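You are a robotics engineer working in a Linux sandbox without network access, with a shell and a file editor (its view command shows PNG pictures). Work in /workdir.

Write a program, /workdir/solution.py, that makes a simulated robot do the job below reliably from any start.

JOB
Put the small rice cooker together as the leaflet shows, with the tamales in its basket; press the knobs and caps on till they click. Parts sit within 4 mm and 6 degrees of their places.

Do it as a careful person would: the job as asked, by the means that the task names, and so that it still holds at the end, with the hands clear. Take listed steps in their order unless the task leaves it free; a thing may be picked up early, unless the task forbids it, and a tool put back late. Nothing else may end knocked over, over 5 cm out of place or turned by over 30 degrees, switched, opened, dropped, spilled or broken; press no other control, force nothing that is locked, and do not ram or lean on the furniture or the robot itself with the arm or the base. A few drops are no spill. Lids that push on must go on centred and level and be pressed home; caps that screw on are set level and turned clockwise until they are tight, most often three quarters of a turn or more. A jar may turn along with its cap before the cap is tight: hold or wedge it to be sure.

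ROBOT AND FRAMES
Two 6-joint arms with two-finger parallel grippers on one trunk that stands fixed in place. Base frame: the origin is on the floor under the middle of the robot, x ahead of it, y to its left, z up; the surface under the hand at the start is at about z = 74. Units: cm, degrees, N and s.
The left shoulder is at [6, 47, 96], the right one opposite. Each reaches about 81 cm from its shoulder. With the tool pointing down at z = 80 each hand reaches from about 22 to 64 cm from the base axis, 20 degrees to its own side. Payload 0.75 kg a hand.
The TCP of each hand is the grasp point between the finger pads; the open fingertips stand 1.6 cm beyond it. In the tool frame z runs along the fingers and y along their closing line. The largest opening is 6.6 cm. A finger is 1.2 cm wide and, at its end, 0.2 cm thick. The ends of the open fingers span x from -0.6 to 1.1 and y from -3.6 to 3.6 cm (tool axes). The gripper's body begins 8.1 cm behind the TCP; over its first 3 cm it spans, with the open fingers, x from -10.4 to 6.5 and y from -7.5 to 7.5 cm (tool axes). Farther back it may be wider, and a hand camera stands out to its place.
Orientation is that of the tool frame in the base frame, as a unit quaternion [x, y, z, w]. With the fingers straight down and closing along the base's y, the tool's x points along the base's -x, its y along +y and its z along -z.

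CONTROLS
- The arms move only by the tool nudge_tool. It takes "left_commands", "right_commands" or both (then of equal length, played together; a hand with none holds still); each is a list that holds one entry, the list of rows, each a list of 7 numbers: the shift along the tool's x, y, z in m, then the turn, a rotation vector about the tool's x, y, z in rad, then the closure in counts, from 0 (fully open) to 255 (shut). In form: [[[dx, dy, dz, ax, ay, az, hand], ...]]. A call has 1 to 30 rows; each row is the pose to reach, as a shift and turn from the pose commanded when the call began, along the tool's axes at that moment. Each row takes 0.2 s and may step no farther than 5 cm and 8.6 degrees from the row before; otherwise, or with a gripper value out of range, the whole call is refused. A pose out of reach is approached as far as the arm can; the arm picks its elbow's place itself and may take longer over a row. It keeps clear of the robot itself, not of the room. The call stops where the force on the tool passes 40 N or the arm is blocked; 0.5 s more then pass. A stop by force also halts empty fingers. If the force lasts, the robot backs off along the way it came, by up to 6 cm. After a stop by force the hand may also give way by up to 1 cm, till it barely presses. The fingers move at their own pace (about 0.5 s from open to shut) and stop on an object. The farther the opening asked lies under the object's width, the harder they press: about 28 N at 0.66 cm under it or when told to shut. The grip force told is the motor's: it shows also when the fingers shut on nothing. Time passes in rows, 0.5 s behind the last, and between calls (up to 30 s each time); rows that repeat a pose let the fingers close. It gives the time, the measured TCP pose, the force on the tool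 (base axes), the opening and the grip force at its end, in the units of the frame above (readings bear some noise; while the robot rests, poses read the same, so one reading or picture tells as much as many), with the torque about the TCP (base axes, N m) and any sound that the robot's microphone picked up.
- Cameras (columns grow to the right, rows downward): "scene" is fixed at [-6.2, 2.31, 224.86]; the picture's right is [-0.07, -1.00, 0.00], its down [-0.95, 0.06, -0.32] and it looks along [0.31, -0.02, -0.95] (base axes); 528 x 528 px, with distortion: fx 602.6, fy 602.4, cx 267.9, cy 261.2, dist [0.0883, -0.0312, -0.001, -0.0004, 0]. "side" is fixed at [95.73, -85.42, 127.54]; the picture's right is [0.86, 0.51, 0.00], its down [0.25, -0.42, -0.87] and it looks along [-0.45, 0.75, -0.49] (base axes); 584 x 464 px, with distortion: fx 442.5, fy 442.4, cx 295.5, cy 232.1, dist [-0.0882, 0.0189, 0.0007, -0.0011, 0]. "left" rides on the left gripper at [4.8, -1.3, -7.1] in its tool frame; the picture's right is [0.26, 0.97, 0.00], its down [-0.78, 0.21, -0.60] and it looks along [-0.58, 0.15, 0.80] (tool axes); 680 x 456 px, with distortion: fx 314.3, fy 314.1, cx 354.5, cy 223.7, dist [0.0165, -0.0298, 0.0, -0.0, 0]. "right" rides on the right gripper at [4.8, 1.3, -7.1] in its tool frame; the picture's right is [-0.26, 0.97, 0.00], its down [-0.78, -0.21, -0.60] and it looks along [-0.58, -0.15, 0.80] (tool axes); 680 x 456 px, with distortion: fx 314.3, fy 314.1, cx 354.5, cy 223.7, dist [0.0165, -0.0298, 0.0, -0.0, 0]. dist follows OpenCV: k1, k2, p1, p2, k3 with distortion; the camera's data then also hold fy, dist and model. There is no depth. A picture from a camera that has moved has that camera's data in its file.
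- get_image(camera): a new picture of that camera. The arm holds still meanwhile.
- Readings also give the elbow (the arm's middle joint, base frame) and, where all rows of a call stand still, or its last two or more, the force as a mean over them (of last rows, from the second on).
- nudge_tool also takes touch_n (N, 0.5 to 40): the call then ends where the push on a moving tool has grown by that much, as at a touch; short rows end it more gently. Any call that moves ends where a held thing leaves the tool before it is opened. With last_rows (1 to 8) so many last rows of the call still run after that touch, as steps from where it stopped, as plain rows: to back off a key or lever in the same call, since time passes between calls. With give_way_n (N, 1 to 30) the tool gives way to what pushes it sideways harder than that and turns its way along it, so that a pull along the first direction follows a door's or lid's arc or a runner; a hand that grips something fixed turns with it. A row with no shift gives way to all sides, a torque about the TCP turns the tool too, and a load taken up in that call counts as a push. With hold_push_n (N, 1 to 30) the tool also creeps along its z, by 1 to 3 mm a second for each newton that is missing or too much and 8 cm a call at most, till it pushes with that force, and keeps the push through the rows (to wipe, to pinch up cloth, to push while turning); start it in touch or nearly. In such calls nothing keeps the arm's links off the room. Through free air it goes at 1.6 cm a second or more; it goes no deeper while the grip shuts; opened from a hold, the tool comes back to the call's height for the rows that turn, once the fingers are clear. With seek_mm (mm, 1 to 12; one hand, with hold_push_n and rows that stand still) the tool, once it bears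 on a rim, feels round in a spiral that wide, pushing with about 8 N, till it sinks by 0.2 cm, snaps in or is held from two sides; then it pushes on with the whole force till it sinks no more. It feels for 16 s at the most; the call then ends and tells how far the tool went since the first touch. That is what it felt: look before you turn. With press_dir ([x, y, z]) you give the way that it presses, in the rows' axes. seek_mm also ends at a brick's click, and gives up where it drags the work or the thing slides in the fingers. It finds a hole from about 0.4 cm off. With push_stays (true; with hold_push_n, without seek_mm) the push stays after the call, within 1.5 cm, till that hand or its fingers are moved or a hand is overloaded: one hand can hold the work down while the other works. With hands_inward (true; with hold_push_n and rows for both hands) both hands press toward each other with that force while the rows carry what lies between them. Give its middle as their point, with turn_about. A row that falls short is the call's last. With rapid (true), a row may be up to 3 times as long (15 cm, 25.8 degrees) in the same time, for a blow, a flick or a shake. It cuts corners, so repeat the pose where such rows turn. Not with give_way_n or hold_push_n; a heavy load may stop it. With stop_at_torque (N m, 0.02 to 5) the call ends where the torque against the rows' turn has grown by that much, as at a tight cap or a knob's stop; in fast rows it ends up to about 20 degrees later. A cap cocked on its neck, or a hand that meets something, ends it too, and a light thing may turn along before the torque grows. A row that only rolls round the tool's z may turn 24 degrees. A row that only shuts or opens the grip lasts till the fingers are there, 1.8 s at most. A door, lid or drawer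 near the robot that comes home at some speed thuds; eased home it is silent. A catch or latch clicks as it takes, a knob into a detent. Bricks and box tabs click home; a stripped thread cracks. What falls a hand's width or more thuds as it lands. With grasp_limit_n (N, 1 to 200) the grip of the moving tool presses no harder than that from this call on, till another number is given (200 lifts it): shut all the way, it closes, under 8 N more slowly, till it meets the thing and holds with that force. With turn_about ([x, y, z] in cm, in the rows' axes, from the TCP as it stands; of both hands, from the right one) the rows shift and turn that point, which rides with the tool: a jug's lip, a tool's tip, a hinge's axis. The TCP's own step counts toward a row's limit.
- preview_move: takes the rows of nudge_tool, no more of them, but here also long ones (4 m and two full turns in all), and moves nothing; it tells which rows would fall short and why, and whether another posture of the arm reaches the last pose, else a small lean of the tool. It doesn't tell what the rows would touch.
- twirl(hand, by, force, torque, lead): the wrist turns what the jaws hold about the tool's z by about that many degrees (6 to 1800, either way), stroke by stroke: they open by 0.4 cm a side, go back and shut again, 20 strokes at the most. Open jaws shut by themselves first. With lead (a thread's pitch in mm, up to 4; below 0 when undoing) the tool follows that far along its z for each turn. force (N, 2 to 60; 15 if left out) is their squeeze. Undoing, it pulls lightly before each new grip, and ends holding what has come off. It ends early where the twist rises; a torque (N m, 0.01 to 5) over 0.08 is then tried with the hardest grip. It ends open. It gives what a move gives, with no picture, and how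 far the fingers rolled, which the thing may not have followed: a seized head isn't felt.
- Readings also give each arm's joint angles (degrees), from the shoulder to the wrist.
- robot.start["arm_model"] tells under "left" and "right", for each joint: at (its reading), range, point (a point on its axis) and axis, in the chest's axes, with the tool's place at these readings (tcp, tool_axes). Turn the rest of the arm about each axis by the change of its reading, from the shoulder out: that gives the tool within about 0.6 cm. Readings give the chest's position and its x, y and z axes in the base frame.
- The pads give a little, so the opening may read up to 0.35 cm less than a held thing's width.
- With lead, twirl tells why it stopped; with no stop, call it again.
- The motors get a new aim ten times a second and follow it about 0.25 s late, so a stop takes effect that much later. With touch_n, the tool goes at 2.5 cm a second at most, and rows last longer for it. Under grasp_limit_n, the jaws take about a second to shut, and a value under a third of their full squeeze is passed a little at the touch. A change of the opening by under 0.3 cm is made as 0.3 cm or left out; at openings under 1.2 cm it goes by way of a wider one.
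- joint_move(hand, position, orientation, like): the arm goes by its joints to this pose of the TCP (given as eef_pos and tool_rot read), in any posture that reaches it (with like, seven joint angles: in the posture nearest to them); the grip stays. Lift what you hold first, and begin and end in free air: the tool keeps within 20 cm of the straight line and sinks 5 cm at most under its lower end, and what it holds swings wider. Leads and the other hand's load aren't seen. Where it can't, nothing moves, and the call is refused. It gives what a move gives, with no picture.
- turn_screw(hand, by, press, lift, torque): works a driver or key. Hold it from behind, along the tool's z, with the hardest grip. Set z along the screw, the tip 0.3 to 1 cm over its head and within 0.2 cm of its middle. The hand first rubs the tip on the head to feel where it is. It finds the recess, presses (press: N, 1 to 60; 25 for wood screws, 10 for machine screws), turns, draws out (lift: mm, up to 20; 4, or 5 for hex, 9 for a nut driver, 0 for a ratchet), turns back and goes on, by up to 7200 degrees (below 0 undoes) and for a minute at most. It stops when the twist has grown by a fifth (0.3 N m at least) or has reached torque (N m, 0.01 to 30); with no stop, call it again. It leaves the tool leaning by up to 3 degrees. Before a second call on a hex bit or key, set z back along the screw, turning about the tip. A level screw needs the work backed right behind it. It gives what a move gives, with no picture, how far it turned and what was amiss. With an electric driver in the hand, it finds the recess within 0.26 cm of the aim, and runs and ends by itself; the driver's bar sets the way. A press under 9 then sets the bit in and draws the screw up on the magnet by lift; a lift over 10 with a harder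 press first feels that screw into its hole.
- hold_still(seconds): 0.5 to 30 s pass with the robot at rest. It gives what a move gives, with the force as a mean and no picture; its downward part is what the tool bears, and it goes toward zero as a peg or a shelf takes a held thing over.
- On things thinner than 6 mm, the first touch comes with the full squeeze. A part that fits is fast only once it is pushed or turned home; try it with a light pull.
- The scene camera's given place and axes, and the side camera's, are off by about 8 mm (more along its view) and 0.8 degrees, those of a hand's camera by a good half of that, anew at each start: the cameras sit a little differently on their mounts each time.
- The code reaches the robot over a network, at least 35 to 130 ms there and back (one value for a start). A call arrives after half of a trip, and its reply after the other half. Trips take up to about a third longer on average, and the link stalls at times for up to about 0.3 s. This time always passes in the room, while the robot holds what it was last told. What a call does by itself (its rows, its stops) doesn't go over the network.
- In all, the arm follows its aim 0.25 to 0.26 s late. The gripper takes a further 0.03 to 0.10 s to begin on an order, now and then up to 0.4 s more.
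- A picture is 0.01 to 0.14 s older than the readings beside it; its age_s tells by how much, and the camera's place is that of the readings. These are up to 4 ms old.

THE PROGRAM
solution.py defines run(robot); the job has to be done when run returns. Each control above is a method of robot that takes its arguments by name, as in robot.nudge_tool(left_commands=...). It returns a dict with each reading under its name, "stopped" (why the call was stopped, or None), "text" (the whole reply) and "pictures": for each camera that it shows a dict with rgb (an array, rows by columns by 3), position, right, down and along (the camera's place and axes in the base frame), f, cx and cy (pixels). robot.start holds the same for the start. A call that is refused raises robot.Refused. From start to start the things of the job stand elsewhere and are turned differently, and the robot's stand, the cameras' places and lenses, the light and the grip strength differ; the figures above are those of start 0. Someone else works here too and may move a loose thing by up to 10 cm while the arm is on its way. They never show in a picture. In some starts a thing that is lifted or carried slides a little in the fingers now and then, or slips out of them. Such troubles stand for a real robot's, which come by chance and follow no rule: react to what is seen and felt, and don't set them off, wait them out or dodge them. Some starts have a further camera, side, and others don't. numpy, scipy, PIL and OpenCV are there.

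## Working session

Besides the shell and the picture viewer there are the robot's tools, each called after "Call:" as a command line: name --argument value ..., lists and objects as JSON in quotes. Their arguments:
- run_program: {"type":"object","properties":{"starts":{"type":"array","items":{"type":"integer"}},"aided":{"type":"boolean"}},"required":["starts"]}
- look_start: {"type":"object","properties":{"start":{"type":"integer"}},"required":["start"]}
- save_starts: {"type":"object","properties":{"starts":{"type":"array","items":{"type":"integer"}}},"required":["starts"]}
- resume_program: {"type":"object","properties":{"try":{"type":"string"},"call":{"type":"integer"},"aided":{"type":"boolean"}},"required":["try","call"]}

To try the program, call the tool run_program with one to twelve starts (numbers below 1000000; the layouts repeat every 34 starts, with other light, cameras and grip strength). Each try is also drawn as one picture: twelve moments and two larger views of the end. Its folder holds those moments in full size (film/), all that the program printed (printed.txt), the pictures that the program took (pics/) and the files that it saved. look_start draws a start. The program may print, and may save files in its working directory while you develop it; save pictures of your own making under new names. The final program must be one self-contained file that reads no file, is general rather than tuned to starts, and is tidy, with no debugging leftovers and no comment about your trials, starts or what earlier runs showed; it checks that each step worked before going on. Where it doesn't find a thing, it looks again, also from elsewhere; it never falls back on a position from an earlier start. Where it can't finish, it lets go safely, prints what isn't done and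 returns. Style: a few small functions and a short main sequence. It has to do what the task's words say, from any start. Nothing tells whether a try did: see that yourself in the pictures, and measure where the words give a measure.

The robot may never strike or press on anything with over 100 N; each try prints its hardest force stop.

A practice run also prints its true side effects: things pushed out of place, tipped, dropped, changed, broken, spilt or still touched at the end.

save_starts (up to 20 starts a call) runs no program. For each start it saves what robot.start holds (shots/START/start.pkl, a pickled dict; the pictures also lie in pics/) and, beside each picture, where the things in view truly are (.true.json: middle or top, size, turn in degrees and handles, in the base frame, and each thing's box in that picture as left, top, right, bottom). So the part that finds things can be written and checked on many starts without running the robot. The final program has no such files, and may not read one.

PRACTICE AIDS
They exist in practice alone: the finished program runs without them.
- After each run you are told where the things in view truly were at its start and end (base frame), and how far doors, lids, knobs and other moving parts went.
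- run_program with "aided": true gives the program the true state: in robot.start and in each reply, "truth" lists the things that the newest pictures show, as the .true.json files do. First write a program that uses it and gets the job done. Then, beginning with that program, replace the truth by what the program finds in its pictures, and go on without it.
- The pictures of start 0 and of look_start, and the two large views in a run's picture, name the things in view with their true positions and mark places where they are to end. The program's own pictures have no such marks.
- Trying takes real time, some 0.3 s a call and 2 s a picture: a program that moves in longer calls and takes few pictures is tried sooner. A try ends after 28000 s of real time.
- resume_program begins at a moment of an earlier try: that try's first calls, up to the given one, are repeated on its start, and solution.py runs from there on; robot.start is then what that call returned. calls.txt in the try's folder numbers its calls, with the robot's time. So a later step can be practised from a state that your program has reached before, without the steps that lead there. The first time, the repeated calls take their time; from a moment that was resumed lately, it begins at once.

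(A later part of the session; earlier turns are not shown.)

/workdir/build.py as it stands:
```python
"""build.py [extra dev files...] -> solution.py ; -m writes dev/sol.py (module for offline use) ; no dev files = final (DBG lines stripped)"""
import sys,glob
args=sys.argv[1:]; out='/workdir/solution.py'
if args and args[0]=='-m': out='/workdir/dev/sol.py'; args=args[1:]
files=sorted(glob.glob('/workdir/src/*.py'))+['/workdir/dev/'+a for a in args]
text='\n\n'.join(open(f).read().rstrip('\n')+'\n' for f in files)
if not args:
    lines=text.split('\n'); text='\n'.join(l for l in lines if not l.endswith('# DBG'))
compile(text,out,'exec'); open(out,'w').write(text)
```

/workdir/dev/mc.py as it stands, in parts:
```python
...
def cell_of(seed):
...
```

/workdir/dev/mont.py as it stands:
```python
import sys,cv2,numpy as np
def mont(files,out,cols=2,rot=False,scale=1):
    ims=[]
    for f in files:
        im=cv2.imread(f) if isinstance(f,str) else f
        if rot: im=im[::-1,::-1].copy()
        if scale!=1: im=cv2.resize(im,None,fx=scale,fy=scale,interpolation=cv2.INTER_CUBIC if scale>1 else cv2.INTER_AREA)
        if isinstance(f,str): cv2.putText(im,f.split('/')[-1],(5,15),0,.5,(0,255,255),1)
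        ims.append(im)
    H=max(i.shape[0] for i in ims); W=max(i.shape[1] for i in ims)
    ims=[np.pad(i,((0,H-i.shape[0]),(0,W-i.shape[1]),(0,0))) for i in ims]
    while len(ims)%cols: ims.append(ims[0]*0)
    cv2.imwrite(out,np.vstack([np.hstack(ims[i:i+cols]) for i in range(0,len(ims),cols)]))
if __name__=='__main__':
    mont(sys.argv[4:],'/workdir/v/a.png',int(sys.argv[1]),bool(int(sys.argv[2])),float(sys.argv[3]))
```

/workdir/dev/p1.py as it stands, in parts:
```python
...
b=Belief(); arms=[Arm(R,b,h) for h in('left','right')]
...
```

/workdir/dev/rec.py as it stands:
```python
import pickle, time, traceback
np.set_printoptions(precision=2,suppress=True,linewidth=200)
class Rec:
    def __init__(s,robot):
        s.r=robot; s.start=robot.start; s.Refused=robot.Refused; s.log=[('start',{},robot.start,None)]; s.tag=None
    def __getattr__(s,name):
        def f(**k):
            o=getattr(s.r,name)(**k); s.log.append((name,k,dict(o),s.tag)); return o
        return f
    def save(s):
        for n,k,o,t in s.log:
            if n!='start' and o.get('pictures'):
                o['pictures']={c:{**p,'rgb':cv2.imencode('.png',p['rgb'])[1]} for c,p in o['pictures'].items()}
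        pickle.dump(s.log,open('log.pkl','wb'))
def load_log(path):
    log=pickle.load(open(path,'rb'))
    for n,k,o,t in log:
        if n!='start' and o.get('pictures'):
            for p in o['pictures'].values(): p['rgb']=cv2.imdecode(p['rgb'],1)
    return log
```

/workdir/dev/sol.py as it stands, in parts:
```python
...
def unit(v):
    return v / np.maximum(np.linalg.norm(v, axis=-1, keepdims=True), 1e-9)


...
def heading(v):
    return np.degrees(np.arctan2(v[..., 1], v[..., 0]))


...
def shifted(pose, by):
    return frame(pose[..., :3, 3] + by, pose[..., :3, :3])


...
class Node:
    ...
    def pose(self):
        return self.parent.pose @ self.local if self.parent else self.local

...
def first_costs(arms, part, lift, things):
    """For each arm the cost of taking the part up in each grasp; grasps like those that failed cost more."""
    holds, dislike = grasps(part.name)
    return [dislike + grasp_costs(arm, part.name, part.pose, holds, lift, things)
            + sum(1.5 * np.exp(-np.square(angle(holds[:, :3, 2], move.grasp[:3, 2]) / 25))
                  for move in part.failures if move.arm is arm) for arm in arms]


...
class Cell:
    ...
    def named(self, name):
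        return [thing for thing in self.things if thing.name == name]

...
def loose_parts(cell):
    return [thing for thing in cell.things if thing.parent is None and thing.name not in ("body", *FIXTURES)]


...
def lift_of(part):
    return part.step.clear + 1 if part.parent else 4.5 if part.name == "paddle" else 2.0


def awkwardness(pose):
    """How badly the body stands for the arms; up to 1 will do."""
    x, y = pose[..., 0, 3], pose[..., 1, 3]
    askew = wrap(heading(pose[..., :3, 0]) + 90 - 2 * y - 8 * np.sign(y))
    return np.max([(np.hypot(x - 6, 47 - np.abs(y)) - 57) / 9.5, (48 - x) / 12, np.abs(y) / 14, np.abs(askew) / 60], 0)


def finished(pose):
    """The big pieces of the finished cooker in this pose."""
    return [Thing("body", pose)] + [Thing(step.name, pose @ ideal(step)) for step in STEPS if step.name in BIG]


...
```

```bash
cd /workdir && sed -n 122,390p src/i_job.py
```

```text
        view = cell.view(arm)
        share = cell.track([view], part, ROLLS if part.name == "paddle" and part.pose[2, 2] < 0.7 else ())
        if part.name in TURNABLE and not close:
            cell.orient([view], part)
        check("pick", cell, part, share, [view])  # DBG
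        if share < (FAINT if part.name == "tamale" else FAIR):
            cell.lost.add(part)
            raise Trouble(f"the {part.name} is not where it was")
        cell.refresh([view])
        if np.linalg.norm(twist_between(planned, part.pose) / spread(1.5, 12)) > 1:
            raise Trouble(f"the {part.name} stands otherwise than was thought")
        for _ in range(3):
            lag, force = arm.lag(part.pose @ move.grasp), arm.reading("contact_force")[2]
            if 0.6 < lag[2] < 3 and force > 15:
                raise Trouble(f"something keeps the hand from the {part.name}")
            if np.linalg.norm(lag) > 0.22 and not (0 < lag[2] < 0.6 and force > 9):
                arm.move(part.pose @ move.grasp)


def grip(cell, part, move):
    """Shuts the fingers on the part, which from then on rides with them."""
    arm, width, opening = move.arm, HOLDS[part.name].width, move.arm.opening
    cell.lost.add(part)
    arm.set_fingers(0, grasp_limit_n=5 if part.name == "tamale" else 200)
    note("grip", arm.opening, arm.reading("finger_force"), arm.lag(part.pose @ move.grasp), arm.reading("contact_force"))  # DBG
    if not -0.6 < arm.opening - width < 0.3 or arm.opening < width / 2:
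        arm.set_fingers(opening)
        raise Trouble(f"the fingers missed the {part.name}")
    aside = apply(inv(arm.tool.pose) @ part.pose @ move.grasp, PAD)[1]
    arm.pinch.local, arm.held, arm.grasp, arm.clicked, arm.snags = frame(PAD), part, move.grasp, False, 0
    cell.attach(part, arm.pinch, spread(0.02, 0.1))
    part.local = shifted(part.local, -aside * EY)
    cell.belief.doubt(arm.pinch, spread(0.1, 1.5 if part.name in WATCHED else 0.7))


def lift_up(cell, arm, height):
    lifted = shifted(arm.tool.pose, height * EZ)
    for _ in range(3):
        arm.move(lifted)
        if arm.lag(lifted)[2] > -0.8:
            break
    examine(cell, arm, [cell.view(arm)])


def examine(cell, arm, views):
    """Sees how the part sits in the fingers, allowing for more and more of a slide."""
    part, best = arm.held, (-1, None)
    before = cell.belief.save()
    for scale, slide in ((1, 0), (4, 0), (4, 0.8), (4, 1.6), (4, 2.4)):
        arm.pinch.local = shifted(arm.pinch.local, -slide * arm.tool.pose[2, :3] * [1, 0, 1])
        cell.belief.doubt(arm.pinch, scale * spread((0.1, 0.03, 0.1), 1.2 if part.name in BIG else (0.4, 1, 0.4)), 1)
        share = cell.track(views, part) - 0.015 * scale - 0.05 * (slide > 0)
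        best = max(best, (share, cell.belief.save()), key=lambda option: option[0])
        cell.belief.restore(before)
        if share > SURE:
            break
    cell.belief.restore(best[1])
    cell.refresh(views)
    check("held", cell, part, best[0], views)  # DBG
    if best[0] < 0.25 or not holding(arm):
        raise Trouble(f"the {part.name} has slipped")


def watch(cell, arm):
    """Takes a hand to where its camera sees the whole cooker."""
    x, y, _ = cell.named("body")[0].pose[:3, 3]
    cell.travel(arm, spot(arm, x - 13, y * arm.side + 22, 105, -62, 30))
    if arm.opening < WIDEST - 0.3:
        arm.set_fingers(WIDEST)


def watch_blade(cell, paddle):
    """Takes a hand to where its camera sees the seated paddle's blade aslant, which shows best how it is turned."""
    away = cell.named("body")[0].pose[:3, :3] @ turn(EZ, -107) @ EX
    pose = frame((*(paddle.pose[:3, 3] + 15 * away)[:2], 105), pointing(heading(-away), 25))
    arm = min(cell.arms, key=lambda arm: strain(arm.solve(pose)))
    for hand in (arm.partner, arm):
        cell.withdraw(hand)
    arm.set_fingers(WIDEST)
    cell.travel(arm, arm.solve(pose))
    return arm


def see_cooker(cell, step, views):
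    """Sees anew where the body, the step's base and the lid are, as far as they show; they may have been pushed a little."""
    for thing in cell.things:
        if thing.name == "body" or thing.parent and thing.name in (step.base, "outer lid") and thing.step is not step:
            amount = max(view.support(thing, cell.things)[1] for view in views)
            if amount > (40 if step.name in BIG else 6):
                yaw = 0.15 if thing.name == "body" else 1.5 * (thing.name in TURNABLE)
                cell.belief.doubt(thing, spread((0.055, 0.055, 0.007), (0.02, 0.02, yaw)), 1)
                share = cell.track(views, thing)
                note("cooker", thing.name, round(share, 2), round(amount))  # DBG
                if share < FAIR and amount > 80:
                    cell.lost |= {thing, *cell.named("body")}
                    raise Trouble(f"the {thing.name} is not where it was")


def look_over(cell, step, eyes):
    """Sees how the first of the hands holds its part over the cooker."""
    views = [cell.view(eye) for eye in eyes]
    see_cooker(cell, step, views)
    examine(cell, eyes[0], views)
    check("over", cell, eyes[0].held, 0, views, step)  # DBG


def peck(cell, arm, goal, entry):
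    """Comes down lightly on the entry, from just above. Tells whether the part has gone in; if not, rises again."""
    arm.move(shifted(goal, (entry + 0.3) * EZ), 0.3)
    free, aim, bent = arm.reading("contact_force")[2], shifted(goal, (entry - 0.6) * EZ), 0
    if free > 16:
        cell.lost.add(cell.named("body")[0])
        raise Trouble(f"something is in the way of the {arm.held.name}")
    for _ in range(3):
        arm.move(aim, 0.2)
        note("peck", arm.lag(goal), "of", entry, "F", free, arm.reading("contact_force"))  # DBG
        if arm.lag(aim)[2] < 0.3:
            return True
        bent += arm.solve(aim) - arm.q
        if arm.reading("contact_force")[2] > free + 3:
            break
    arm.arrived = arm.q + bent
    arm.move(shifted(goal, (entry + 0.9) * EZ), 0.3)
    note("risen", arm.lag(goal) - entry * EZ)  # DBG
    return False


def press_home(arm, goal):
    """Pushes harder and harder, as long as the part is well in, till it clicks."""
    for force in (8, 15, 21, 27):
        if not arm.clicked and arm.lag(goal)[2] < (0.6 if force == 8 else 0.4):
            arm.push(force)
            note("push", force, arm.lag(goal), arm.reading("contact_force"))  # DBG
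    arm.push(0)
    return arm.clicked


def insert(cell, step, arm, variant, eyes):
    """Lines the held part up from above, always ending on the way down, and tries round till it goes in."""
    def goal(rise=0.0):
        return tool_goal(arm, seat(cell.things, step, 0.5 * (step.name == "tamale")) @ variant, rise)

    entry, refusals = step.entry - variant[2, 3], 0
    for offsets in PECKS.reshape(-1, 3, 3):
        for rise in (step.clear + 1.2, max(entry, 0) + 0.9):
            look_over(cell, step, eyes)
            arm.move(goal(rise), 0.3)
        for offset in offsets:
            if entry <= 0 or peck(cell, arm, shifted(goal(), offset), entry):
                for _ in range(3):
                    if arm.lag(goal())[2] > 0.2 and not arm.clicked:
                        arm.move(goal(), 0.3)
                check("down", cell, arm.held, 0, [], step)  # DBG
                if press_home(arm, goal()) if step.click else arm.lag(goal())[2] < 0.45:
                    return
                refusals += 1
                break
        arm.move(goal(step.clear + HOVER))
        cell.belief.doubt(arm.pinch, spread(0.03, (0.3, 3, 0.3)), 1)
        cell.belief.doubt(cell.named("body")[0], spread((0.1, 0.1, 0), (0, 0, 0.7)) * (step.base == "body"), 1)
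        if refusals > 1:
            break
    cell.lost.add(cell.named("body")[0])
    raise Trouble(f"the {step.name} does not go in")


def settle(cell, step, arm, variant, eyes):
    """Shifts the held part within the play of its seat till it is seen to sit well."""
    for allowed in (0.12, 0.13, 0.14, 0.16, 0.18, 0.2, 0.25, np.inf):
        look_over(cell, step, eyes)
        target = seat(cell.things, step, 0.5 * (step.name != "paddle")) @ variant
        if np.all(misfit(arm.held, target) < allowed * np.array([1, 2.2, 15, 11])):
            break
        for rise in (0.4, 0.0):
            arm.move(tool_goal(arm, target, rise), 0.2)


def inspect(cell, part, eyes):
    """Sees how a part that was let go has come to sit, and how its loose neighbours do."""
    views = [cell.view(eye) for eye in eyes]
    see_cooker(cell, part.step, views)
    for thing in [part] + [other for other in cell.named(part.name) if other is not part and other.parent]:
        cell.belief.doubt(thing, spread((0.1, 0.1, 0.01), (0.1, 0.1, 1.5 * (KINDS[part.name].period > 0))), 1)
        share = cell.track(views, thing, ROLLS if thing.name == "paddle" else ())
        if thing.name in TURNABLE:
            cell.orient(views, thing)
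        _, above, tilt, _ = misfit(thing, seat(cell.things, thing.step))
        check("placed", cell, thing, share, views, thing.step)  # DBG
        if share < FAIR and thing is part and not part.clicked:
            raise Trouble(f"the {part.name} is not to be seen in its place")
        if above < 0.25 and tilt < (1.6 if part.name in BIG else 3) and part.name != "paddle":
            cell.belief.level(thing, part.step.offset[2])
    cell.refresh(views)
    cell.lost.discard(part)
    check("final", cell, part, fault(cell.things, part), [], part.step)  # DBG


def place(cell, step, arm, variant, engaged):
    """Puts the held part in its seat unless it is engaged there, lets go of it and looks how it has come to sit."""
    part, eyes = arm.held, [arm, arm.partner] if step.name in WATCHED else [arm]
    if not engaged:
        cell.travel(arm, arm.solve(tool_goal(arm, seat(cell.things, step) @ variant, step.clear + HOVER)))
    for eye in eyes[1:]:
        watch(cell, eye)
    if not engaged:
        insert(cell, step, arm, variant, eyes)
    if step.name in WATCHED:
        settle(cell, step, arm, variant, eyes)
    goal = seat(cell.things, step)
    x, y, _ = (inv(goal) @ part.pose)[:3, 3] * (step.name in WATCHED)
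    part.parent, part.local = None, goal @ upright((x, y, 0), heading((inv(goal) @ part.pose)[:3, 0]))
    cell.attach(part, cell.named(step.base)[0], spread((0.15, 0.15, 0.2), 2) if not step.click else spread(0.05, 0.5))
    part.clicked, part.placings = step.click, part.placings + 1
    let_go(arm)
    if step.name in BIG:
        watch(cell, arm)
    inspect(cell, part, [watch_blade(cell, part)] if step.name == "paddle" else eyes)


def let_go(arm):
    """Opens the fingers, wider if they lean and the part may roll, and backs off."""
    hold, arm.held = HOLDS[arm.held.name], None
    arm.set_fingers(hold.width + hold.room + 3 * abs(arm.tool.pose[2, 1]))
    arm.move(arm.tool.pose @ frame(-BACK_OFF * EZ))


def put_down(cell, arm, target):
    """Lowers the held part to the target on the table, and lets go of it."""
    part = arm.held
    with contextlib.suppress(Trouble):
        arm.move(tool_goal(arm, target, 0.8))
        for _ in range(3):
            if arm.lag(tool_goal(arm, target))[2] > 0.15 and arm.reading("contact_force")[2] < 9:
                arm.move(tool_goal(arm, target, -0.1), 0.2)
    cell.put(part, twisted(target, twist_between(target, part.pose) * [1, 1, 0, 0, 0, 1]))
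    let_go(arm)


def carry(cell, arm, target):
    """Takes the held part to a place on the table."""
    cell.travel(arm, arm.solve(tool_goal(arm, target, HOVER)))
    with contextlib.suppress(Trouble):
        examine(cell, arm, [cell.view(arm)])
    put_down(cell, arm, target)


def drag(cell, arm, target):
    """Slides the body, which is too heavy to be carried, toward the target as far as it follows."""
    body, start, opening = arm.held, arm.held.pose, arm.opening
    way = twist_between(start, target) * [1, 1, 0, 0, 0, 1]
    with contextlib.suppress(Trouble):
        for share in np.linspace(0, 1, int(np.linalg.norm(way * [1, 1, 0, 0, 0, 9]) / 2.5) + 2)[1:]:
            goal = tool_goal(arm, twisted(start, share * way), 0.2)
            arm.move(goal, 0.25)
            note("drag", round(share, 2), arm.lag(goal), arm.reading("contact_force"), arm.opening)  # DBG
            if np.linalg.norm(arm.lag(goal)) > 2.5 or abs(arm.opening - opening) > 0.35:
                break
    cell.put(body, twisted(start, twist_between(start, body.pose) * [1, 1, 0, 0, 0, 1]))
    cell.lost.add(body)
    let_go(arm)


def free_hand(cell, arm):
    """Puts down what the hand holds, as a last resort right below it, and backs out from among the things."""
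    part, arm.snags = arm.held, arm.snags + 1
    arm.set_fingers(0 if part else max(arm.opening, 1))
    if holding(arm) and arm.snags < 4:
        grasp = np.array([arm.grasp, inv(part.pose) @ arm.tool.pose])
        rest = min(cell.rests(part), default=part.pose, key=lambda rest: grasp_costs(
```

```bash
cd /workdir && cat src/g_plan.py && cat dev/w8.py && cat dev/mc.py && cat dev/ed.py && cat dev/p5.py
```

```text
# ---------------------------------------------------------------- planning

BACK_OFF = 5.0
ROUND = np.arange(0, 360, 10)

# Where the pads can take a part: upright poses with their costs, the width, and how much wider the fingers let go.
Hold = namedtuple("Hold", "poses costs width room")
Move = namedtuple("Move", "cost arm grasp target final")


def round_hold(height, radius, offsets=(0,)):
    poses = np.vstack([upright((0, 0, height), ROUND) @ frame(offset * EX) for offset in offsets])
    return Hold(poses, 1.5 * np.repeat(np.abs(offsets), len(ROUND)), 2 * radius, 1.6)


def wall_hold(height, radius, thickness):
    poses = np.vstack([upright((0, 0, height), ROUND) @ upright(radius * EX, side) for side in (90, -90)])
    return Hold(poses, np.zeros(len(poses)), thickness, 2.2)


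def length_hold(height, middle, width):
    along, lean, yaw = np.array(list(itertools.product(range(-2, 3), range(-14, 15, 7), (0, 180)))).T
    poses = frame(middle * EZ, turn(EX, lean)) @ upright(along[:, None] * EX + (height - middle) * EZ, yaw)
    return Hold(poses, 0.05 * along ** 2 + np.abs(lean) / 9, width, 0.7)


HOLDS = {
    "timer knob": round_hold(1.45, 1.35), "button cap": round_hold(1.38, 1.05), "vent cap": round_hold(1.4, 1.45),
    "lid knob": round_hold(1.4, 1.9), "float valve": round_hold(2.35, 0.79), "drip cup": round_hold(4.35, 2.29),
    "paddle holder": round_hold(5.6, 1.99), "paddle": round_hold(8.0, 0.9, (0, 0.3, -0.3)),
    "inner lid": round_hold(2.6, 0.8), "outer lid": round_hold(3.55, 1.7), "tamale": length_hold(1.7, 1.14, 2.7),
    "pot": wall_hold(8.5, 7.4, 0.2), "basket": wall_hold(3.7, 8.245, 0.25), "body": wall_hold(9.8, 8.52, 1.4),
}


@functools.cache
def grasps(name):
    """All tool poses, in the part's frame, in which it can be held, and how little each is liked."""
    hold, tilts = HOLDS[name], np.arange(-175, 180, 5)[:, None]
    poses = hold.poses @ frame(rotation=pointing(0, tilts)) @ frame(-PAD)
    return poses.reshape(-1, 4, 4), (np.square((tilts - 20) / 70) + hold.costs).ravel()


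def gaps(centres, radii, things, floor=TABLE + 0.4):
    """For stacks of balls: the least distance, up to 3 cm, from the things, the table, the wall and the platform."""
    points, shape = centres.reshape(-1, 3), centres.shape[:-1]
    (x, y, z), radii = points.T, np.broadcast_to(radii, shape).ravel()
    least = np.minimum(np.min([z - floor, 62.5 - y, np.maximum(x - 19.3, z - 83.5)], 0) - radii, 3)
    for thing in things:
        corners, reach = apply(thing.pose, thing.shape.corners), radii[:, None] + 3
        near = np.all((points > corners.min(0) - reach) & (points < corners.max(0) + reach), 1)
        if near.any():
            least[near] = np.minimum(least[near], thing.shape.distance(apply(inv(thing.pose), points[near])) - radii[near])
    return least.reshape(shape).min(-1)


def strain(q):
    """How awkward joint angles are; infinite where they cannot be reached."""
    spare = np.minimum(q - JOINT_RANGE[0], JOINT_RANGE[1] - q)
    cost = np.sum(np.square((1 - spare / (10, 6, 30, 50, 15, 40)).clip(0)), -1) + np.square((3.4 - q[..., 2] / 7).clip(0))
    return np.where(np.all(spare > 0, -1), cost, np.inf)


def grasp_costs(arm, name, pose, holds, rise, things):
    """For a part at a pose: the cost of each grasp, with room to lift the part and to back off."""
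    tools = pose @ holds
    ways = [tools, shifted(tools, rise * EZ), tools @ frame(-2 * EZ), tools @ frame(-BACK_OFF * EZ)]
    cost, least = np.where(tools[:, 2, 2] < -0.2, 0.0, np.inf), np.full(len(tools), 3.0)
    for way in ways:
        ok = np.isfinite(cost)
        cost[ok] = np.maximum(cost[ok], strain(arm.solve(way[ok])))
    floor = min(lowest(name, pose), TABLE + 0.4)
    for way, part in zip(ways, (pose, shifted(pose, rise * EZ), pose, pose)):
        ok = np.isfinite(cost) & (least > 0.1)
        if ok.any():
            centres, radii = arm.balls(arm.solve(way[ok]), HOLDS[name].width + HOLDS[name].room)
            radii -= 0.2 * (radii < 0.3)
            least[ok] = np.minimum(least[ok], gaps(centres, radii, [*things, Thing(name, part)], floor))
    return np.where(least > 0.1, cost + (6 if name == "tamale" else 2) * np.square((1 - least / 0.7).clip(0)), np.inf)


def first_costs(arms, part, lift, things):
    """For each arm the cost of taking the part up in each grasp; grasps like those that failed cost more."""
    holds, dislike = grasps(part.name)
    return [dislike + grasp_costs(arm, part.name, part.pose, holds, lift, things)
            + sum(1.5 * np.exp(-np.square(angle(holds[:, :3, 2], move.grasp[:3, 2]) / 25))
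                  for move in part.failures if move.arm is arm) for arm in arms]


def best_move(arms, name, holds, first, targets, rise, things):
    """The cheapest way to one of the (pose, cost) targets, given each arm's cost for taking up each grasp."""
    best = Move(np.inf, None, None, None, True)
    for (target, extra), (arm, costs) in itertools.product(sorted(targets, key=lambda t: t[1]), zip(arms, first)):
        ok = np.flatnonzero(costs + extra < best.cost)
        if len(ok):
            total = costs[ok] + extra + grasp_costs(arm, name, target, holds[ok], rise, things)
            if total.min() < best.cost:
                best = Move(total.min(), arm, holds[ok[total.argmin()]], target, True)
    return best


def plan(arms, part, lift, targets, rise, things, rests):
    """The next move for a part: straight to a target or, where that is awkward, to a rest on the table."""
    (holds, dislike), name = grasps(part.name), part.name
    first = first_costs(arms, part, lift, things)
    best = best_move(arms, name, holds, first, targets, rise, things)
    if best.cost < 3.0 + min(extra for _, extra in targets) or np.isinf(first).all():
        return best
    last = [dislike + np.min([extra + grasp_costs(arm, name, target, holds, rise, things) for target, extra in targets], 0)
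            for arm in arms]
    for count, rest in enumerate(rests):
        onward = best_move(arms, name, holds, last, [(rest, 2.0)], 2, things).cost
        if onward < best.cost:
            move = best_move(arms, name, holds, first, [(rest, onward)], 2, things)
            best = move._replace(final=False) if move.cost < best.cost else best
        if best.cost < 2.5 + np.min(first) + np.min(last) + 0.01 * count:
            break
    return best


def route(arm, goal, clearance):
    """Joint angles by which the arm gets to those of the goal clear of everything, or None."""
    ends = np.array([arm.q, goal])
    poses, room, stops = arm.pose_at(ends), clearance(ends), ends

    def spare(q):
        """The clearances at these joint angles, leaving out where it is as tight as at a nearby end of the way."""
        away, free = np.linalg.norm(arm.pose_at(q)[:, None, :3, 3] - poses[:, :3, 3], axis=2), clearance(q)
        return np.where(free > (room - 0.2 + 0.15 * away).min(1), 3, free)

    @functools.cache
    def margin(i, j):
        count = int(np.abs(stops[i] - stops[j]) @ [1, 1, 0.8, 0.3, 0.4, 0.2] / 1.2) + 2
        return spare(np.linspace(stops[i], stops[j], count)).min()

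    for pose in poses:
        inward = unit((arm.shoulder[:3, 3] - pose[:3, 3]) * [1, 1, 0])
        shifts = np.array(list(itertools.product((3, 7, 12, 18, 25), (0, 5, 12), (0, -8, 8))))
        q = arm.solve(shifted(pose, shifts @ [EZ, inward, np.cross(EZ, inward)]))
        stops = np.vstack([stops, q[np.isfinite(strain(q))]])
    for least in (1.8, 1.0, 0.3):
        usable = spare(stops) > least
        lengths = np.where(usable & usable[:, None], np.linalg.norm(stops - stops[:, None], axis=2) + 8, np.inf)
        while (onto := dijkstra(lengths, indices=1, return_predecessors=True)[1])[0] >= 0:
            way = [0]
            while way[-1] != 1:
                way.append(onto[way[-1]])
            tight = next((leg for leg in zip(way, way[1:]) if margin(*sorted(leg)) <= least), None)
            if tight is None:
                return stops[way[1:]]
            lengths[tight, tight[::-1]] = np.inf
from p5 import *
for run,cks in (('032_start240',(37,57,130,165,200,481)),('032_start1022',(57,534))):
  for ck in cks:
    c,log=load_ck(run,ck); b=c.named('body')[0]; h=c.named('paddle holder')[0]
    way=unit(h.pose[:3,3]-b.pose[:3,3])
    f=lambda th:np.min(first_costs(c.arms,h,2,th)).round(1)
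    print(run,ck,b.pose[:2,3],heading(b.pose[:3,0]).round(),h.pose[:2,3],'free',f([]),'now',f(c.others(h)),'finished',[f(finished(shifted(b.pose,d*way))) for d in (0,.3,.6,1,1.5)])
c,log=load_ck('032_start240',481); why(c,c.named('paddle holder')[0])
"""Monte Carlo of the planner on perturbed layouts with an ideal arm: mc.py first last step | mc.py -v seed"""
from p1 import *
import sol,time
FIX=pickle.load(open('dev/fix.pkl','rb'))
LIE={(14,'paddle'):-105,(27,'paddle'):-109,(26,'paddle'):-116,(15,'paddle'):-52,(32,'paddle'):8,(25,'float valve'):-21}
sol.check=sol.checkpoint=sol.see_cooker=sol.see_table=lambda *a:None
sol.review=lambda c:pending(c)
def shove(c,t,rng,reach=10,turnit=True):
    """moves a loose thing to a free, reachable place"""
    for _ in range(30):
        d=turn(EZ,rng.uniform(0,360))@EX*rng.uniform(3,reach); pose=upright(t.pose[:3,3]+d,rng.uniform(0,360)*turnit)@frame(rotation=t.pose[:3,:3])
        pts=apply(pose,t.shape.corners); m=on_mats(c.mats,pts).any(); pose[2,3]+=74+.4*m-pts[:,2].min()
        sk=apply(pose,t.shape.skin[0])
        if (pts[:,:2].min(0)<c.edge[0]).any() or (pts[:,:2].max(0)>c.edge[1]).any(): continue
        if gaps(sk[None],0,c.others(t),0)[0]<1.0 or any(gaps(apply(o.pose,o.shape.skin[0])[None],0,[Thing(t.name,pose)],0)[0]<1 for o in c.others(t)): continue
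        if min(np.linalg.norm(pose[:2,3]-o.pose[:2,3]) for o in c.things if o.name in BIG and o is not t)<10: continue
        if np.min(first_costs(c.arms,Thing(t.name,pose),2,[]))>4: continue
        t.local=pose; return True
def cell_of(seed):
    i=seed%34; rng=np.random.default_rng(seed); c=Cell(R); c.things=things_of(i); c.rng=rng
    for t in c.things:
        if t.tilt>45: t.local=upright((*t.raw['centre'][:2],t.raw['foot_top_z'][0]),LIE.get((i,t.name),0))@stances(t.name)[1].pose
    leaf,mats=FIX[i]; c.things.append(Thing('leaflet',leaf)); L=mats[0][:3,3]
    c.mats=[mats[0],mats[1] if abs(mats[1][0,3]-L[0])<5 and abs(L[1]-mats[1][1,3]-63)<4 else upright(L+[0,-63,0])]
    for a in c.arms: a.joints.read=spot(a,*REST)
    def bounds():
        taken=np.vstack([apply(t.pose,t.shape.corners[t.shape.corners[:,2]<1])[:,:2] for t in c.things]); return np.array([taken.min(0),taken.max(0)])
    c.edge=np.array([[bounds()[0,0],-58],[78,58]])
    for n in KINDS:
        while n not in FIXTURES and len(c.named(n))<1+2*(n=='tamale'):
            t=Thing(n,upright((58,-45 if n!='float valve' else 45,74))); c.things.append(t); shove(c,t,rng) or shove(c,t,rng,20)
    body=c.named('body')[0]; body.local=upright(body.pose[:3,3]+rng.normal(size=3)*[.4,.4,0],heading(body.pose[:3,0])+rng.normal()*1.5)
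    if seed>=68:
        for t in loose_parts(c):
            if rng.random()<.3: shove(c,t,rng,12)
    c.bounds=bounds().clip((24,-58),(72,58))
    for a in c.arms:
        a.reply=dict(a.reply)
        def go(path,pace=1,a=a): a.joints.read=path[-1]
        def fingers(o,a=a,**k): a.reply[a.name+'_opening']=o if o>0 else HOLDS[c.want].width
        a.go=go; a.set_fingers=fingers; a.push=lambda f,a=a:setattr(a,'clicked',True)
    c.view=lambda *a:None; c.track=lambda *a:.7; c.refresh=c.orient=lambda *a:None; c.search=lambda t:c.lost.discard(t)
    return c
PICK,DRAG=sol.reach_for,sol.drag
def sim(seed,verbose=False):
    c=cell_of(seed); out=[]; t0=time.time(); when=c.rng.integers(0,24); n=[0]
    def pk(cell,part,m):
        n[0]+=1
        if n[0]==when and not part.parent and part.name!='body' and shove(c,part,c.rng,10,False): out.append('MOVED'); raise Trouble('moved')
        c.want=part.name; out.append('%s:%s%.1f%s'%(part.name[:2]+part.name[-1],m.arm.name[0].upper(),m.cost,'' if m.final else '>(%d,%d,%d)'%(*m.target[:2,3],heading(m.target[:3,0])))); PICK(cell,part,m)
    def drag(cell,arm,target):
        DRAG(cell,arm,target); b=c.named('body')[0]; b.local=upright(b.pose[:3,3]+c.rng.normal(size=3)*[.5,.5,0],heading(b.pose[:3,0])+c.rng.normal()*3)
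    def note(*a):
        if a[0]=='TROUBLE':
            out.append('(%s)'%a[1])
            if out[-3:]==[out[-1]]*3: raise RuntimeError
    sol.reach_for=pk; sol.drag=drag; sol.note=note
    try: assemble(c); ok='ok'
    except (Trouble,RuntimeError) as e: ok='FAIL'
    out=[o for k,o in enumerate(out) if o not in out[:k]]; b=c.named('body')[0].pose
    print(seed,ok,'n%d'%n[0],b[:2,3].round(),round(heading(b[:3,0])),' '.join(o for o in out if verbose or not(o[-1].isdigit() and ':' in o and float(o.split(':')[1][1:])<2.5+1*(o[:2]=='ta'))),'%.0fs'%(time.time()-t0),flush=True)
    return c
if __name__=='__main__':
    if sys.argv[1]=='-v':
        for s in sys.argv[2:]: sim(int(s),True)
    else:
        for s in range(*map(int,sys.argv[1:4])): sim(s)
def sub(p,*pairs):
    p='/workdir/src/'+p if '/' not in p else p; s=open(p).read()
    for a,b in zip(pairs[::2],pairs[1::2]):
        assert s.count(a)==1,(p,a,s.count(a)); s=s.replace(a,b)
    open(p,'w').write(s)
def between(p,a,b,new):
    """replaces from the start of a up to the start of b"""
    p='/workdir/src/'+p if '/' not in p else p; s=open(p).read(); i=s.index(a); j=s.index(b,i) if b else len(s)
    open(p,'w').write(s[:i]+new+s[j:])
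"""why a plan fails, from a checkpoint: p5.py run ck name"""
from off import *
import sol
def load_ck(run,ck):
    log=load_log('/workdir/runs/%s/log.pkl'%run); r=Stub(log); r.log=[0]; sol.STATE['robot']=r
    return restore('/workdir/runs/%s/ck_%s.pkl'%(run,ck),r)[0],log
def why(c,part):
    name=part.name; G,_=grasps(name); print(name,part.pose[:3,3])
    for a in c.arms:
        T=part.pose@G; ok=np.isfinite(strain(a.solve(T))+strain(a.solve(shifted(T,2*EZ))))&(T[:,2,2]<-.2)
        if not ok.any(): print('  ',a.name,'no IK'); continue
        cen,r=a.balls(a.solve(T[ok]),HOLDS[name].width+HOLDS[name].room); r-=.2*(r<.3); fl=min(lowest(name,part.pose),74.4)
        g=np.array([gaps(cen,r,[],fl)]+[gaps(cen,r,[t],0) for t in c.things]); b=g.min(0).argmax()
        print('  ',a.name,ok.sum(),'best',g[:,b].min().round(2),(['room']+[t.name for t in c.things])[g[:,b].argmin()],'az',heading(T[ok][b,:3,2]).round(),'tilt',angle(T[ok][b,:3,2],-EZ).round(),'direct',np.isfinite(grasp_costs(a,name,part.pose,G,2,c.others(part))).sum())
if __name__=='__main__':
    c,log=load_ck(sys.argv[1],sys.argv[2]); step=STEPS[int(sys.argv[2])]
    for t in c.things: print(t.name,t.pose[:3,3].round(1),angle(t.pose[:3,2],EZ).round(),end='; ')
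    print()
    for p in c.named(step.name):
        if p.parent is None: why(c,p)
    G,_=grasps(step.name)
    for a in c.arms: print('place',a.name,min((x+grasp_costs(a,step.name,seat(c.things,step)@v,G,step.clear+HOVER,c.things)).min() for v,x in variants(step)))
```

```bash
cd /workdir && export OMP_NUM_THREADS=1 && python build.py -m rec.py dbg.py && cd dev && time python w8.py; grep -n "stand\|plan\|TROUBLE" ../runs/032_start240/printed.txt | head -50
```

```text
032_start240 37 [36.71  4.33] 2.0 [54.31  2.27] free 0.0 now 0.0 finished [np.float64(0.1), np.float64(0.1), np.float64(0.1), np.float64(0.1), np.float64(0.4)]
032_start240 57 [41.66  5.91] -39.0 [54.34  2.24] free 0.0 now 1.6 finished [np.float64(1.6), np.float64(2.6), np.float64(inf), np.float64(inf), np.float64(inf)]
032_start240 130 [41.67  5.96] -39.0 [54.33  2.25] free 0.0 now 1.5 finished [np.float64(1.5), np.float64(2.3), np.float64(inf), np.float64(inf), np.float64(inf)]
032_start240 165 [41.66  5.92] -40.0 [54.32  2.3 ] free 0.0 now 1.6 finished [np.float64(1.6), np.float64(2.4), np.float64(inf), np.float64(inf), np.float64(inf)]
032_start240 200 [41.93  5.46] -39.0 [54.38  2.38] free 0.0 now inf finished [np.float64(inf), np.float64(inf), np.float64(inf), np.float64(inf), np.float64(inf)]
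032_start240 481 [41.94  5.47] -39.0 [54.39  2.46] free 0.0 now inf finished [np.float64(inf), np.float64(inf), np.float64(inf), np.float64(inf), np.float64(inf)]
032_start1022 57 [42.43  6.32] -38.0 [55.06  2.91] free 0.0 now 1.8 finished [np.float64(1.8), np.float64(3.7), np.float64(inf), np.float64(inf), np.float64(inf)]
032_start1022 534 [42.44  6.42] -38.0 [55.27  3.17] free 0.0 now 1.9 finished [np.float64(1.9), np.float64(3.4), np.float64(inf), np.float64(inf), np.float64(inf)]
paddle holder [54.39  2.46 73.84]
   left 249 best -1.42 body az -100.0 tilt 60.0 direct 0
   right 140 best 0.01 body az 90.0 tilt 60.0 direct 0
23:[37] stand [41.21  5.83] -43.0 []
24:[37] plan body left 0.0 (array([41.,  6.]), np.float64(-43.0))  tilt 20.0 lean 0.0 -4.0 -8.0 roll 0.0
36:[57] plan timer knob right 0.0 True  tilt 20.0 lean 0.0 0.0 -0.0 roll 0.0
73:[102] plan button cap left 0.02 True  tilt 30.0 lean 0.0 0.0 -0.1 roll 0.0
94:[130] plan pot left 0.0 True  tilt 20.0 lean 0.0 0.4 -6.4 roll 0.0
106:[154] TROUBLE the left arm was stopped: stopped in row 5 (left hand): the force on the tool passed its limit at 40 N (the readings are from after the stop); the commanded pose is now the measured one
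109:[165] plan pot left 0.05 True  tilt 30.0 lean 0.0 0.4 -6.5 roll 0.0
132:[200] plan basket right 0.0 True  tilt 20.0 lean 0.0 0.0 -4.1 roll 0.0
154:[229] plan tamale left 0.84 True  tilt 15.0 lean 0.0 0.4 -0.1 roll 0.0
177:[258] plan tamale left 0.85 True  tilt 10.0 lean 0.0 0.4 -0.2 roll 0.0
201:[286] plan tamale left 1.17 True  tilt 5.0 lean 0.0 0.4 -1.7 roll 0.0
226:[314] plan inner lid right 0.16 True  tilt 30.0 lean 0.0 0.0 -0.1 roll 0.0
251:[346] plan outer lid left 0.09 True  tilt 15.0 lean 0.0 0.0 0.1 roll 0.0
279:[380] plan float valve left 0.13 True  tilt 0.0 lean 0.0 0.0 0.2 roll 0.0
299:[402] plan vent cap right 0.1 True  tilt 30.0 lean 0.0 0.0 0.1 roll 0.0
322:[431] plan outer lid left 0.07 True engaged tilt 10.0 lean 0.0 0.0 0.2 roll 0.0
340:[455] plan lid knob left 0.0 True  tilt 20.0 lean 0.0 0.0 -0.0 roll 0.0
363:[481] TROUBLE no arm can take the paddle holder to its place
366:[490] TROUBLE no arm can take the paddle holder to its place
369:[497] TROUBLE no arm can take the paddle holder to its place
373:[510] TROUBLE no arm can take the paddle holder to its place
376:[518] TROUBLE no arm can take the paddle holder to its place
379:[525] TROUBLE no arm can take the paddle holder to its place
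383:[537] TROUBLE no arm can take the paddle holder to its place
386:[543] TROUBLE no arm can take the paddle holder to its place
389:[549] TROUBLE no arm can take the paddle holder to its place
392:[556] TROUBLE no arm can take the paddle holder to its place
395:[563] TROUBLE no arm can take the paddle holder to its place
398:[570] TROUBLE no arm can take the paddle holder to its place
real	0m12.168s
user	0m11.806s
sys	0m0.336s
```

```bash
cd /workdir && cat src/h_cell.py
```

```text
# ---------------------------------------------------------------- the robot at its table

# Spots for the left hand (mirrored for the right): x, y, z, azimuth and tilt.
REST, TUCKED = (22, 28, 106, -45, 0), (7, 19, 104, -88, 0)
TOUR = ((34, 20, 102, -45, 10), (20, 16, 102, -20, 0), (38, 6, 103, -10, 15), (45, 22, 104, -85, 15),
        (52, 42, 102, -40, 0), (36, 48, 101, -80, 10), (22, 46, 101, 0, 0))
# The heights over the table at which a part may lie that has fallen on the cooker.
FALLS = {"pot": (4.5, 11), "basket": (12.5,), "tamale": (14,), "inner lid": (17,), "outer lid": (17.5,)}


def around(point, reach):
    return np.maximum(point[:2] - reach, WHOLE_TABLE[0]), point[:2] + reach


def spot(arm, x, y, z, azimuth, tilt):
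    return joint_angles(inv(arm.shoulder) @ frame((x, y * arm.side, z), pointing(azimuth * arm.side, tilt)))


def visit(arm, place):
    """Goes straight to a spot high over the table."""
    for _ in range(3):
        with contextlib.suppress(Trouble):
            return arm.go([spot(arm, *place)])


class Cell:
    """The two arms, the things on the table and the belief that ties them together."""

    def __init__(self, robot):
        self.robot, self.belief, self.things, self.lost = robot, Belief(), [], set()
        self.mats = self.bounds = None
        self.arms = [Arm(robot, self.belief, name) for name in ("left", "right")]
        self.arms[0].partner, self.arms[1].partner = self.arms[::-1]
        self.overhead = self.belief.doubt(Node(camera_pose(robot.start["pictures"]["scene"])), spread(1, 0.8))

    def named(self, name):
        return [thing for thing in self.things if thing.name == name]

    def others(self, thing):
        return [other for other in self.things if other is not thing]

    def clearance(self, arm, q):
        """For stacks of joint angles: how far the arm and its load keep from everything."""
        centres, radii = arm.balls(q, arm.opening)
        if arm.held:
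            points, sizes = arm.held.shape.skin
            points = apply(arm.pose_at(q) @ inv(arm.tool.pose) @ arm.held.pose, points)
            centres, radii = np.concatenate([centres, points], 1), np.r_[radii, sizes]
        partner, sizes = arm.partner.balls(arm.partner.q, WIDEST)
        apart = np.linalg.norm(centres[:, :, None] - partner[sizes > 1.5], axis=3) - sizes[sizes > 1.5] - radii[:, None]
        return np.minimum(gaps(centres, radii, self.others(arm.held)), apart.min((1, 2)) - 3)

    def travel(self, arm, goal):
        """Takes the arm to these joint angles, round whatever is in the way."""
        if not np.isfinite(goal).all():
            raise Trouble(f"the {arm.name} arm cannot reach there")
        if np.abs(goal - arm.q).max() > 2:
            way = route(arm, goal, functools.partial(self.clearance, arm))
            if way is None:
                raise Trouble(f"the {arm.name} arm has no clear way")
            for stop in way:
                arm.go([stop])

    def withdraw(self, arm):
        self.travel(arm, spot(arm, *REST))

    def picture(self, arm=None):
        name = arm.name if arm else "scene"
        return self.robot.get_image(camera=name)["pictures"][name]

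    def align(self, arm, pictures):
        """Fits the camera's mount to the fingers, which stand out dark and sharp in the mean of its pictures."""
        mean = np.float32(np.mean([picture["rgb"] for picture in pictures], 0))
        view = View({**pictures[0], "rgb": mean}, arm.camera)
        fingers = Thing("fingers", np.eye(4), arm.tool, finger_edges(arm.opening))
        points, _, normals, _ = view.outline(fingers, [])
        shifts, steps = 0.1 * np.mgrid[-12:13, -12:13, -18:19].reshape(3, -1).T, []
        for batch in np.array_split(shifts @ arm.tool.pose[:3, :3].T, 25):
            pixels = view.project(points - batch[:, None])
            steps.extend(np.abs(sample(mean, pixels + 3 * normals) - sample(mean, pixels - 3 * normals)).sum((1, 2)))
        arm.camera.local = shifted(arm.camera.local, shifts[np.argmax(steps)])
        for _ in range(4):
            self.belief.fit([view], [fingers], [], (4, 2))

    def view(self, arm=None, picture=None):
        """A picture, a new one if none is given, from a hand or from overhead, less the arms."""
        view = View(picture or self.picture(arm), arm.camera if arm else self.overhead)
        for seen in self.arms:
            if seen is arm:
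                view.free = view.without([apply(arm.tool.pose, hull) for hull in finger_hulls(arm.opening)], 5)
            else:
                view.cover(*seen.balls(seen.q, seen.opening))
        return view

    def register(self, view):
        """Corrects the arm's model from one picture of known things, however far off it still is."""
        belief, things, before, outcomes = self.belief, self.things, self.belief.save(), []
        belief.follow([view])
        amounts = {thing: view.outline(thing, things)[3].sum() for thing in things if thing.name in BIG}
        seen = sorted((thing for thing in amounts if amounts[thing] > 30), key=lambda thing: -amounts[thing])
        for first in range(len(seen)):
            for thing in seen[first:] + seen[:first]:
                belief.lock(view, thing, things)
            belief.fit([view], seen, things, (10, 6, 3, 2))
            shares, sizes = np.array([view.support(thing, things) for thing in seen]).T
            outcomes.append((shares @ sizes / (sizes.sum() + 8), belief.save()))
            belief.restore(before)
            if outcomes[-1][0] > 0.55:
                break
        share, state = max(outcomes, key=lambda outcome: outcome[0], default=(0, before))
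        belief.restore(state if share > 0.42 else before)
        belief.follow([view])
        return share > 0.42

    def discover(self, name, views, least, slack=0.3, **where):
        """Adds the thing to the known ones if the views show it."""
        thing, score = find(name, views, self.things, **where)
        note("find", name, round(score, 2))  # DBG
        if score > least:
            self.things.append(thing)
            self.put(thing, thing.pose, slack)
        return score > least

    def put(self, thing, pose, slack=0.3):
        """Takes the thing to rest on the table in about this pose; a small one that seems level is level."""
        tilt = looseness(thing.name)[0] / 2 if pose[2, 2] > 0.7 else 7
        if tilt > 1.9 and pose[2, 2] > np.cos(np.radians(4.5)):
            pose, tilt = upright(pose[:3, 3], heading(pose[:3, 0])), 0.5
        thing.parent, thing.local = None, pose
        self.attach(thing, None, spread((slack, slack, 0.2), (tilt, tilt, 3)))
        self.lost.discard(thing)

    def survey(self):
        """Calibrates the arms against the big parts on a tour of the table, and finds everything in its pictures."""
        belief, shots = self.belief, []
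        for arm in self.arms:
            visit(arm, REST)
            visit(arm, TUCKED)
        overhead = self.view()
        self.discover("leaflet", [overhead], FAIR, 5, area=((64, -36), (86, 50)))
        for name in BIG:
            self.discover(name, [overhead], SURE, 5)
        belief.fit([overhead], self.things, self.things, (3, 2))
        for arm in self.arms:
            tour = []
            for place in (REST, *TOUR, REST):
                visit(arm, place)
                tour += [(arm.q, self.picture(arm))] if place in TOUR else []
            self.align(arm, [picture for _, picture in tour])
            now = arm.q
            for q, picture in tour:
                arm.stand(q)
                view = self.view(arm, picture)
                shots.append((arm, q, view, self.register(view)))
            arm.stand(now)
        for name in BIG:
            if not self.named(name):
                self.discover(name, [view for *_, view, good in shots if good], SURE)
        for arm, q, view, _ in shots:
            now = arm.q
            arm.stand(q)
            self.register(view)
            arm.stand(now)
        belief.fit([overhead], self.things, self.things, (3, 2))
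        views = [overhead] + [view for *_, view, _ in shots]
        for name in (*KINDS, "tamale", "tamale"):
            if name == "tamale" or name != "leaflet" and not self.named(name):
                self.discover(name, views, FAIR if name in FIXTURES else FAINT)
        self.mats = find_mats(views, self.things)
        taken = np.vstack([apply(thing.pose, thing.shape.corners[thing.shape.corners[:, 2] < 1])[:, :2] for thing in self.things])
        self.bounds = np.array([taken.min(0), taken.max(0)]).clip((24, -58), (72, 58))

    def track(self, views, thing, turns=()):
        """Finds the thing in the views, anywhere within its doubt, or else turned about its axis. Tells how well it fits."""
        belief, before, outcomes = self.belief, self.belief.save(), []
        for yaw in (0, *turns):
            for guides in ([], views, views[::-1][:1]):
                thing.local = thing.local @ upright((0, 0, 0), yaw)
                if turns:
                    belief.doubt(thing, [np.r_[0, 0, 0, 0.1 * thing.local[:3, 2]]], 1)
                for view in guides:
                    belief.lock(view, thing, self.things)
                belief.fit(views, [thing], self.things, (4, 2.5), belief.grope(views, [thing], self.things))
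                share = max(agreement([view], thing, self.things) for view in views)
                outcomes.append((agreement(views, thing, self.things) - abs(yaw) / 1000, share, belief.save()))
                belief.restore(before)
                if outcomes[-1][0] > 0.5:
                    break
        note("rolls", np.array([o[0] for o in outcomes])) if len(outcomes) > 3 else 0  # DBG
        _, share, state = max(outcomes, key=lambda outcome: outcome[0])
        belief.restore(state if share > FAINT else before)
        belief.follow(views)
        return share

    def orient(self, views, thing):
        """Turns a round thing about its axis to where its ribs or holes fit best."""
        start, period = thing.local, KINDS[thing.name].period

        def score(yaw):
            thing.local = start @ upright((0, 0, 0), yaw)
            return agreement(views, thing, self.things) - 0.01 * abs(yaw) ** 0.3

        thing.local = start @ upright((0, 0, 0), max(np.arange(-period / 2, period / 2, 2), key=score))

    def refresh(self, views):
        """Fits everything that the views show near where it is believed to be."""
        for thing in self.things:
            if thing.parent is None:
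                self.belief.doubt(thing, spread((0.03, 0.03, 0.005), (0.02, 0.02, 0.1 * (KINDS[thing.name].period > 0))), 1)
        self.belief.follow(views)
        seen = [thing for thing in self.things
                if thing.name != "leaflet" and max(view.support(thing, self.things, 4)[0] for view in views) > SURE]
        self.belief.fit(views, seen, self.things, (6, 3, 2))

    def attach(self, thing, parent, deviations):
        """From now on the thing moves with this node."""
        thing.local = inv(parent.pose) @ thing.pose if parent else thing.pose
        thing.parent = parent
        self.belief.doubt(thing, deviations * ([1] * 5 + [KINDS[thing.name].period > 0]) + 1e-3)

    def search(self, thing):
        """Finds a thing that is not where it was, from more and more places, which differ from time to time."""
        last, views, known = thing.pose[:3, 3], [], self.others(thing)
        levels = FALLS.get(thing.name, ())
        places = TOUR + self.belief.random.uniform(-1, 1, np.shape(TOUR)) * (3, 3, 1, 15, 4) + (0, 0, 1, 0, 4)
        stops = sorted(itertools.product(self.arms, places), key=lambda stop: np.linalg.norm(
            apply(stop[0].pose_at(spot(stop[0], *stop[1])), (-10, 0, 25))[:2] - last[:2]))
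        for count, (arm, place) in enumerate(stops, 1):
            with contextlib.suppress(Trouble):
                self.withdraw(arm.partner)
                if arm.opening < WIDEST - 0.3:
                    self.withdraw(arm)
                    arm.set_fingers(WIDEST)
                self.travel(arm, spot(arm, *place))
                views.append(self.view(arm))
                self.refresh(views[-1:])
            if count in (2, 4, 8, len(stops)) and views:
                areas = [(around(last, 14) if count < 8 else WHOLE_TABLE, 0.0)]
                areas += [(around(body.pose[:3, 3], 10), level) for body in self.named("body") if count > 2 for level in levels]
                present = [other for other in known if not other.rides_on(thing)]
                found, score = max((find(thing.name, views, present, area, fallen=thing.name in WATCHED, level=level)
                                    for area, level in areas), key=lambda option: option[1])
                note("search", thing.name, count, round(score, 2), found and found.pose[:3, 3], found and angle(found.pose[:3, 2], EZ).round())  # DBG
                if score > (SURE if count < len(stops) else FAIR):
                    self.things = [*known, thing]
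                    return self.put(thing, found.pose)
        raise Trouble(f"the {thing.name} is nowhere to be seen")

    def rests(self, part, near=(35, 0), ghosts=()):
        """Poses in which the part can be put down on a free place, level if it might tip; its own place first."""
        def all_over(mask, margin):
            return cv2.erode(np.uint8(mask), np.uint8(outside < margin), borderValue=0) > 0

        grid, options = table_grid(0.5), []
        free = gaps(grid[:, :, None] + np.outer((1.5, 7.5), EZ), 0.5, [*self.others(part), *ghosts], 0) > 1.5
        mat, safe = on_mats(self.mats, grid), np.all((grid[..., :2] > self.bounds[0]) & (grid[..., :2] < self.bounds[1]), 2)
        away, own = (np.linalg.norm(grid[..., :2] - point, axis=2) for point in (near, part.pose[:2, 3]))
        order = np.where(own == own.min(), 0, np.where(np.all(grid[..., :2] % 2 == 0, 2), away, np.inf))
        for stance in stances(part.name):
            standing = stance.odds == 1
            if standing != (part.pose[2, 2] > 0.7) and standing == (part.name in TOP_HEAVY):
                continue
            for yaw in range(0, 360, 60 if standing and not KINDS[part.name].period else 30):
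                outside = footprint(stance, yaw, 0.5)
                bare, covered = all_over(~mat, 1.5), all_over(mat, 1.5)
                costs = order + np.where(bare | covered | (part.name in BIG), 0, 6 if part.name == "tamale" else np.inf)
                fits = all_over(free, 0.2) & all_over(safe, min(6 - stance.width, 0) + 0.1) & np.isfinite(costs)
                options += [(cost, (x, y, TABLE + 0.4 * raised), yaw, stance)
                            for cost, (x, y, _), raised in zip(costs[fits], grid[fits], ~bare[fits])]
        return [upright(place, yaw) @ stance.pose for _, place, yaw, stance in sorted(options, key=lambda option: option[0])[:600]]
```

```bash
cd /workdir/dev && export OMP_NUM_THREADS=1 && cat > w9.py <<'E'
from mc import *
for s in range(int(sys.argv[1]),int(sys.argv[2])):
    c=cell_of(s); b=c.named('body')[0]; out=[]
    for p in loose_parts(c):
        if np.linalg.norm(p.pose[:3,3]-b.pose[:3,3])<24:
            way=unit((p.pose[:3,3]-b.pose[:3,3])*[1,1,0])
            cs=[float(np.min(first_costs(c.arms,p,lift_of(p),finished(shifted(b.pose,d*way)))).round(1)) for d in (0,.7,1.5)]
            if max(cs)>3: out.append((p.name,p.pose[:2,3].round().tolist(),cs))
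    print(s,b.pose[:2,3].round(),round(heading(b.pose[:3,0])),awkwardness(b.pose).round(2),out,flush=True)
E
cd .. && (python dev/w9.py 0 17 > /tmp/a.txt & python dev/w9.py 17 34 > /tmp/b.txt; wait); cat /tmp/a.txt /tmp/b.txt
```

```text
Traceback (most recent call last):
  File "/workdir/dev/w9.py", line 1, in <module>
    from mc import *
  File "/workdir/dev/mc.py", line 2, in <module>
    from p1 import *
  File "/workdir/dev/p1.py", line 8, in <module>
    start=pickle.load(open('shots/0/start.pkl','rb'))
                      ~~~~^^^^^^^^^^^^^^^^^^^^^^^^^^
FileNotFoundError: [Errno 2] No such file or directory: 'shots/0/start.pkl'
Traceback (most recent call last):
  File "/workdir/dev/w9.py", line 1, in <module>
    from mc import *
  File "/workdir/dev/mc.py", line 2, in <module>
    from p1 import *
  File "/workdir/dev/p1.py", line 8, in <module>
    start=pickle.load(open('shots/0/start.pkl','rb'))
                      ~~~~^^^^^^^^^^^^^^^^^^^^^^^^^^
FileNotFoundError: [Errno 2] No such file or directory: 'shots/0/start.pkl'
```

```bash
cd /workdir && head -12 dev/p1.py; head -5 dev/off.py; ls; pwd
```

```text
"""reachability of the seats"""
from off import *
sys.path.insert(0,'..'); import os; os.chdir('..'); from truths import load
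import pickle
def things_of(i):
    T=truth_things(load(i))
    return T
start=pickle.load(open('shots/0/start.pkl','rb'))
class R: start=start
b=Belief(); arms=[Arm(R,b,h) for h in('left','right')]
zp=3.6; zb=zp+8.66; zi=zb+4.28; zo=zi+.2
SEATS=[('timer knob',(-2.6,-12.9,4.04),0,.9),('button cap',(2.6,-12.9,4.04),0,.9),('pot',(0,0,zp+.5),0,7.5),('basket',(0,0,zb),0,.8),
"""offline helpers"""
from sol import *
from mont import mont
import glob,sys
NAMES={'small cooker body':'body','small inner pot':'pot','steamer basket':'basket','rice paddle':'paddle'}
build.py
dev
pics
runs
shots
solution.py
solution_031.py
src
src_019
src_026
src_027
src_030
start0
truths.py
v
/workdir
```

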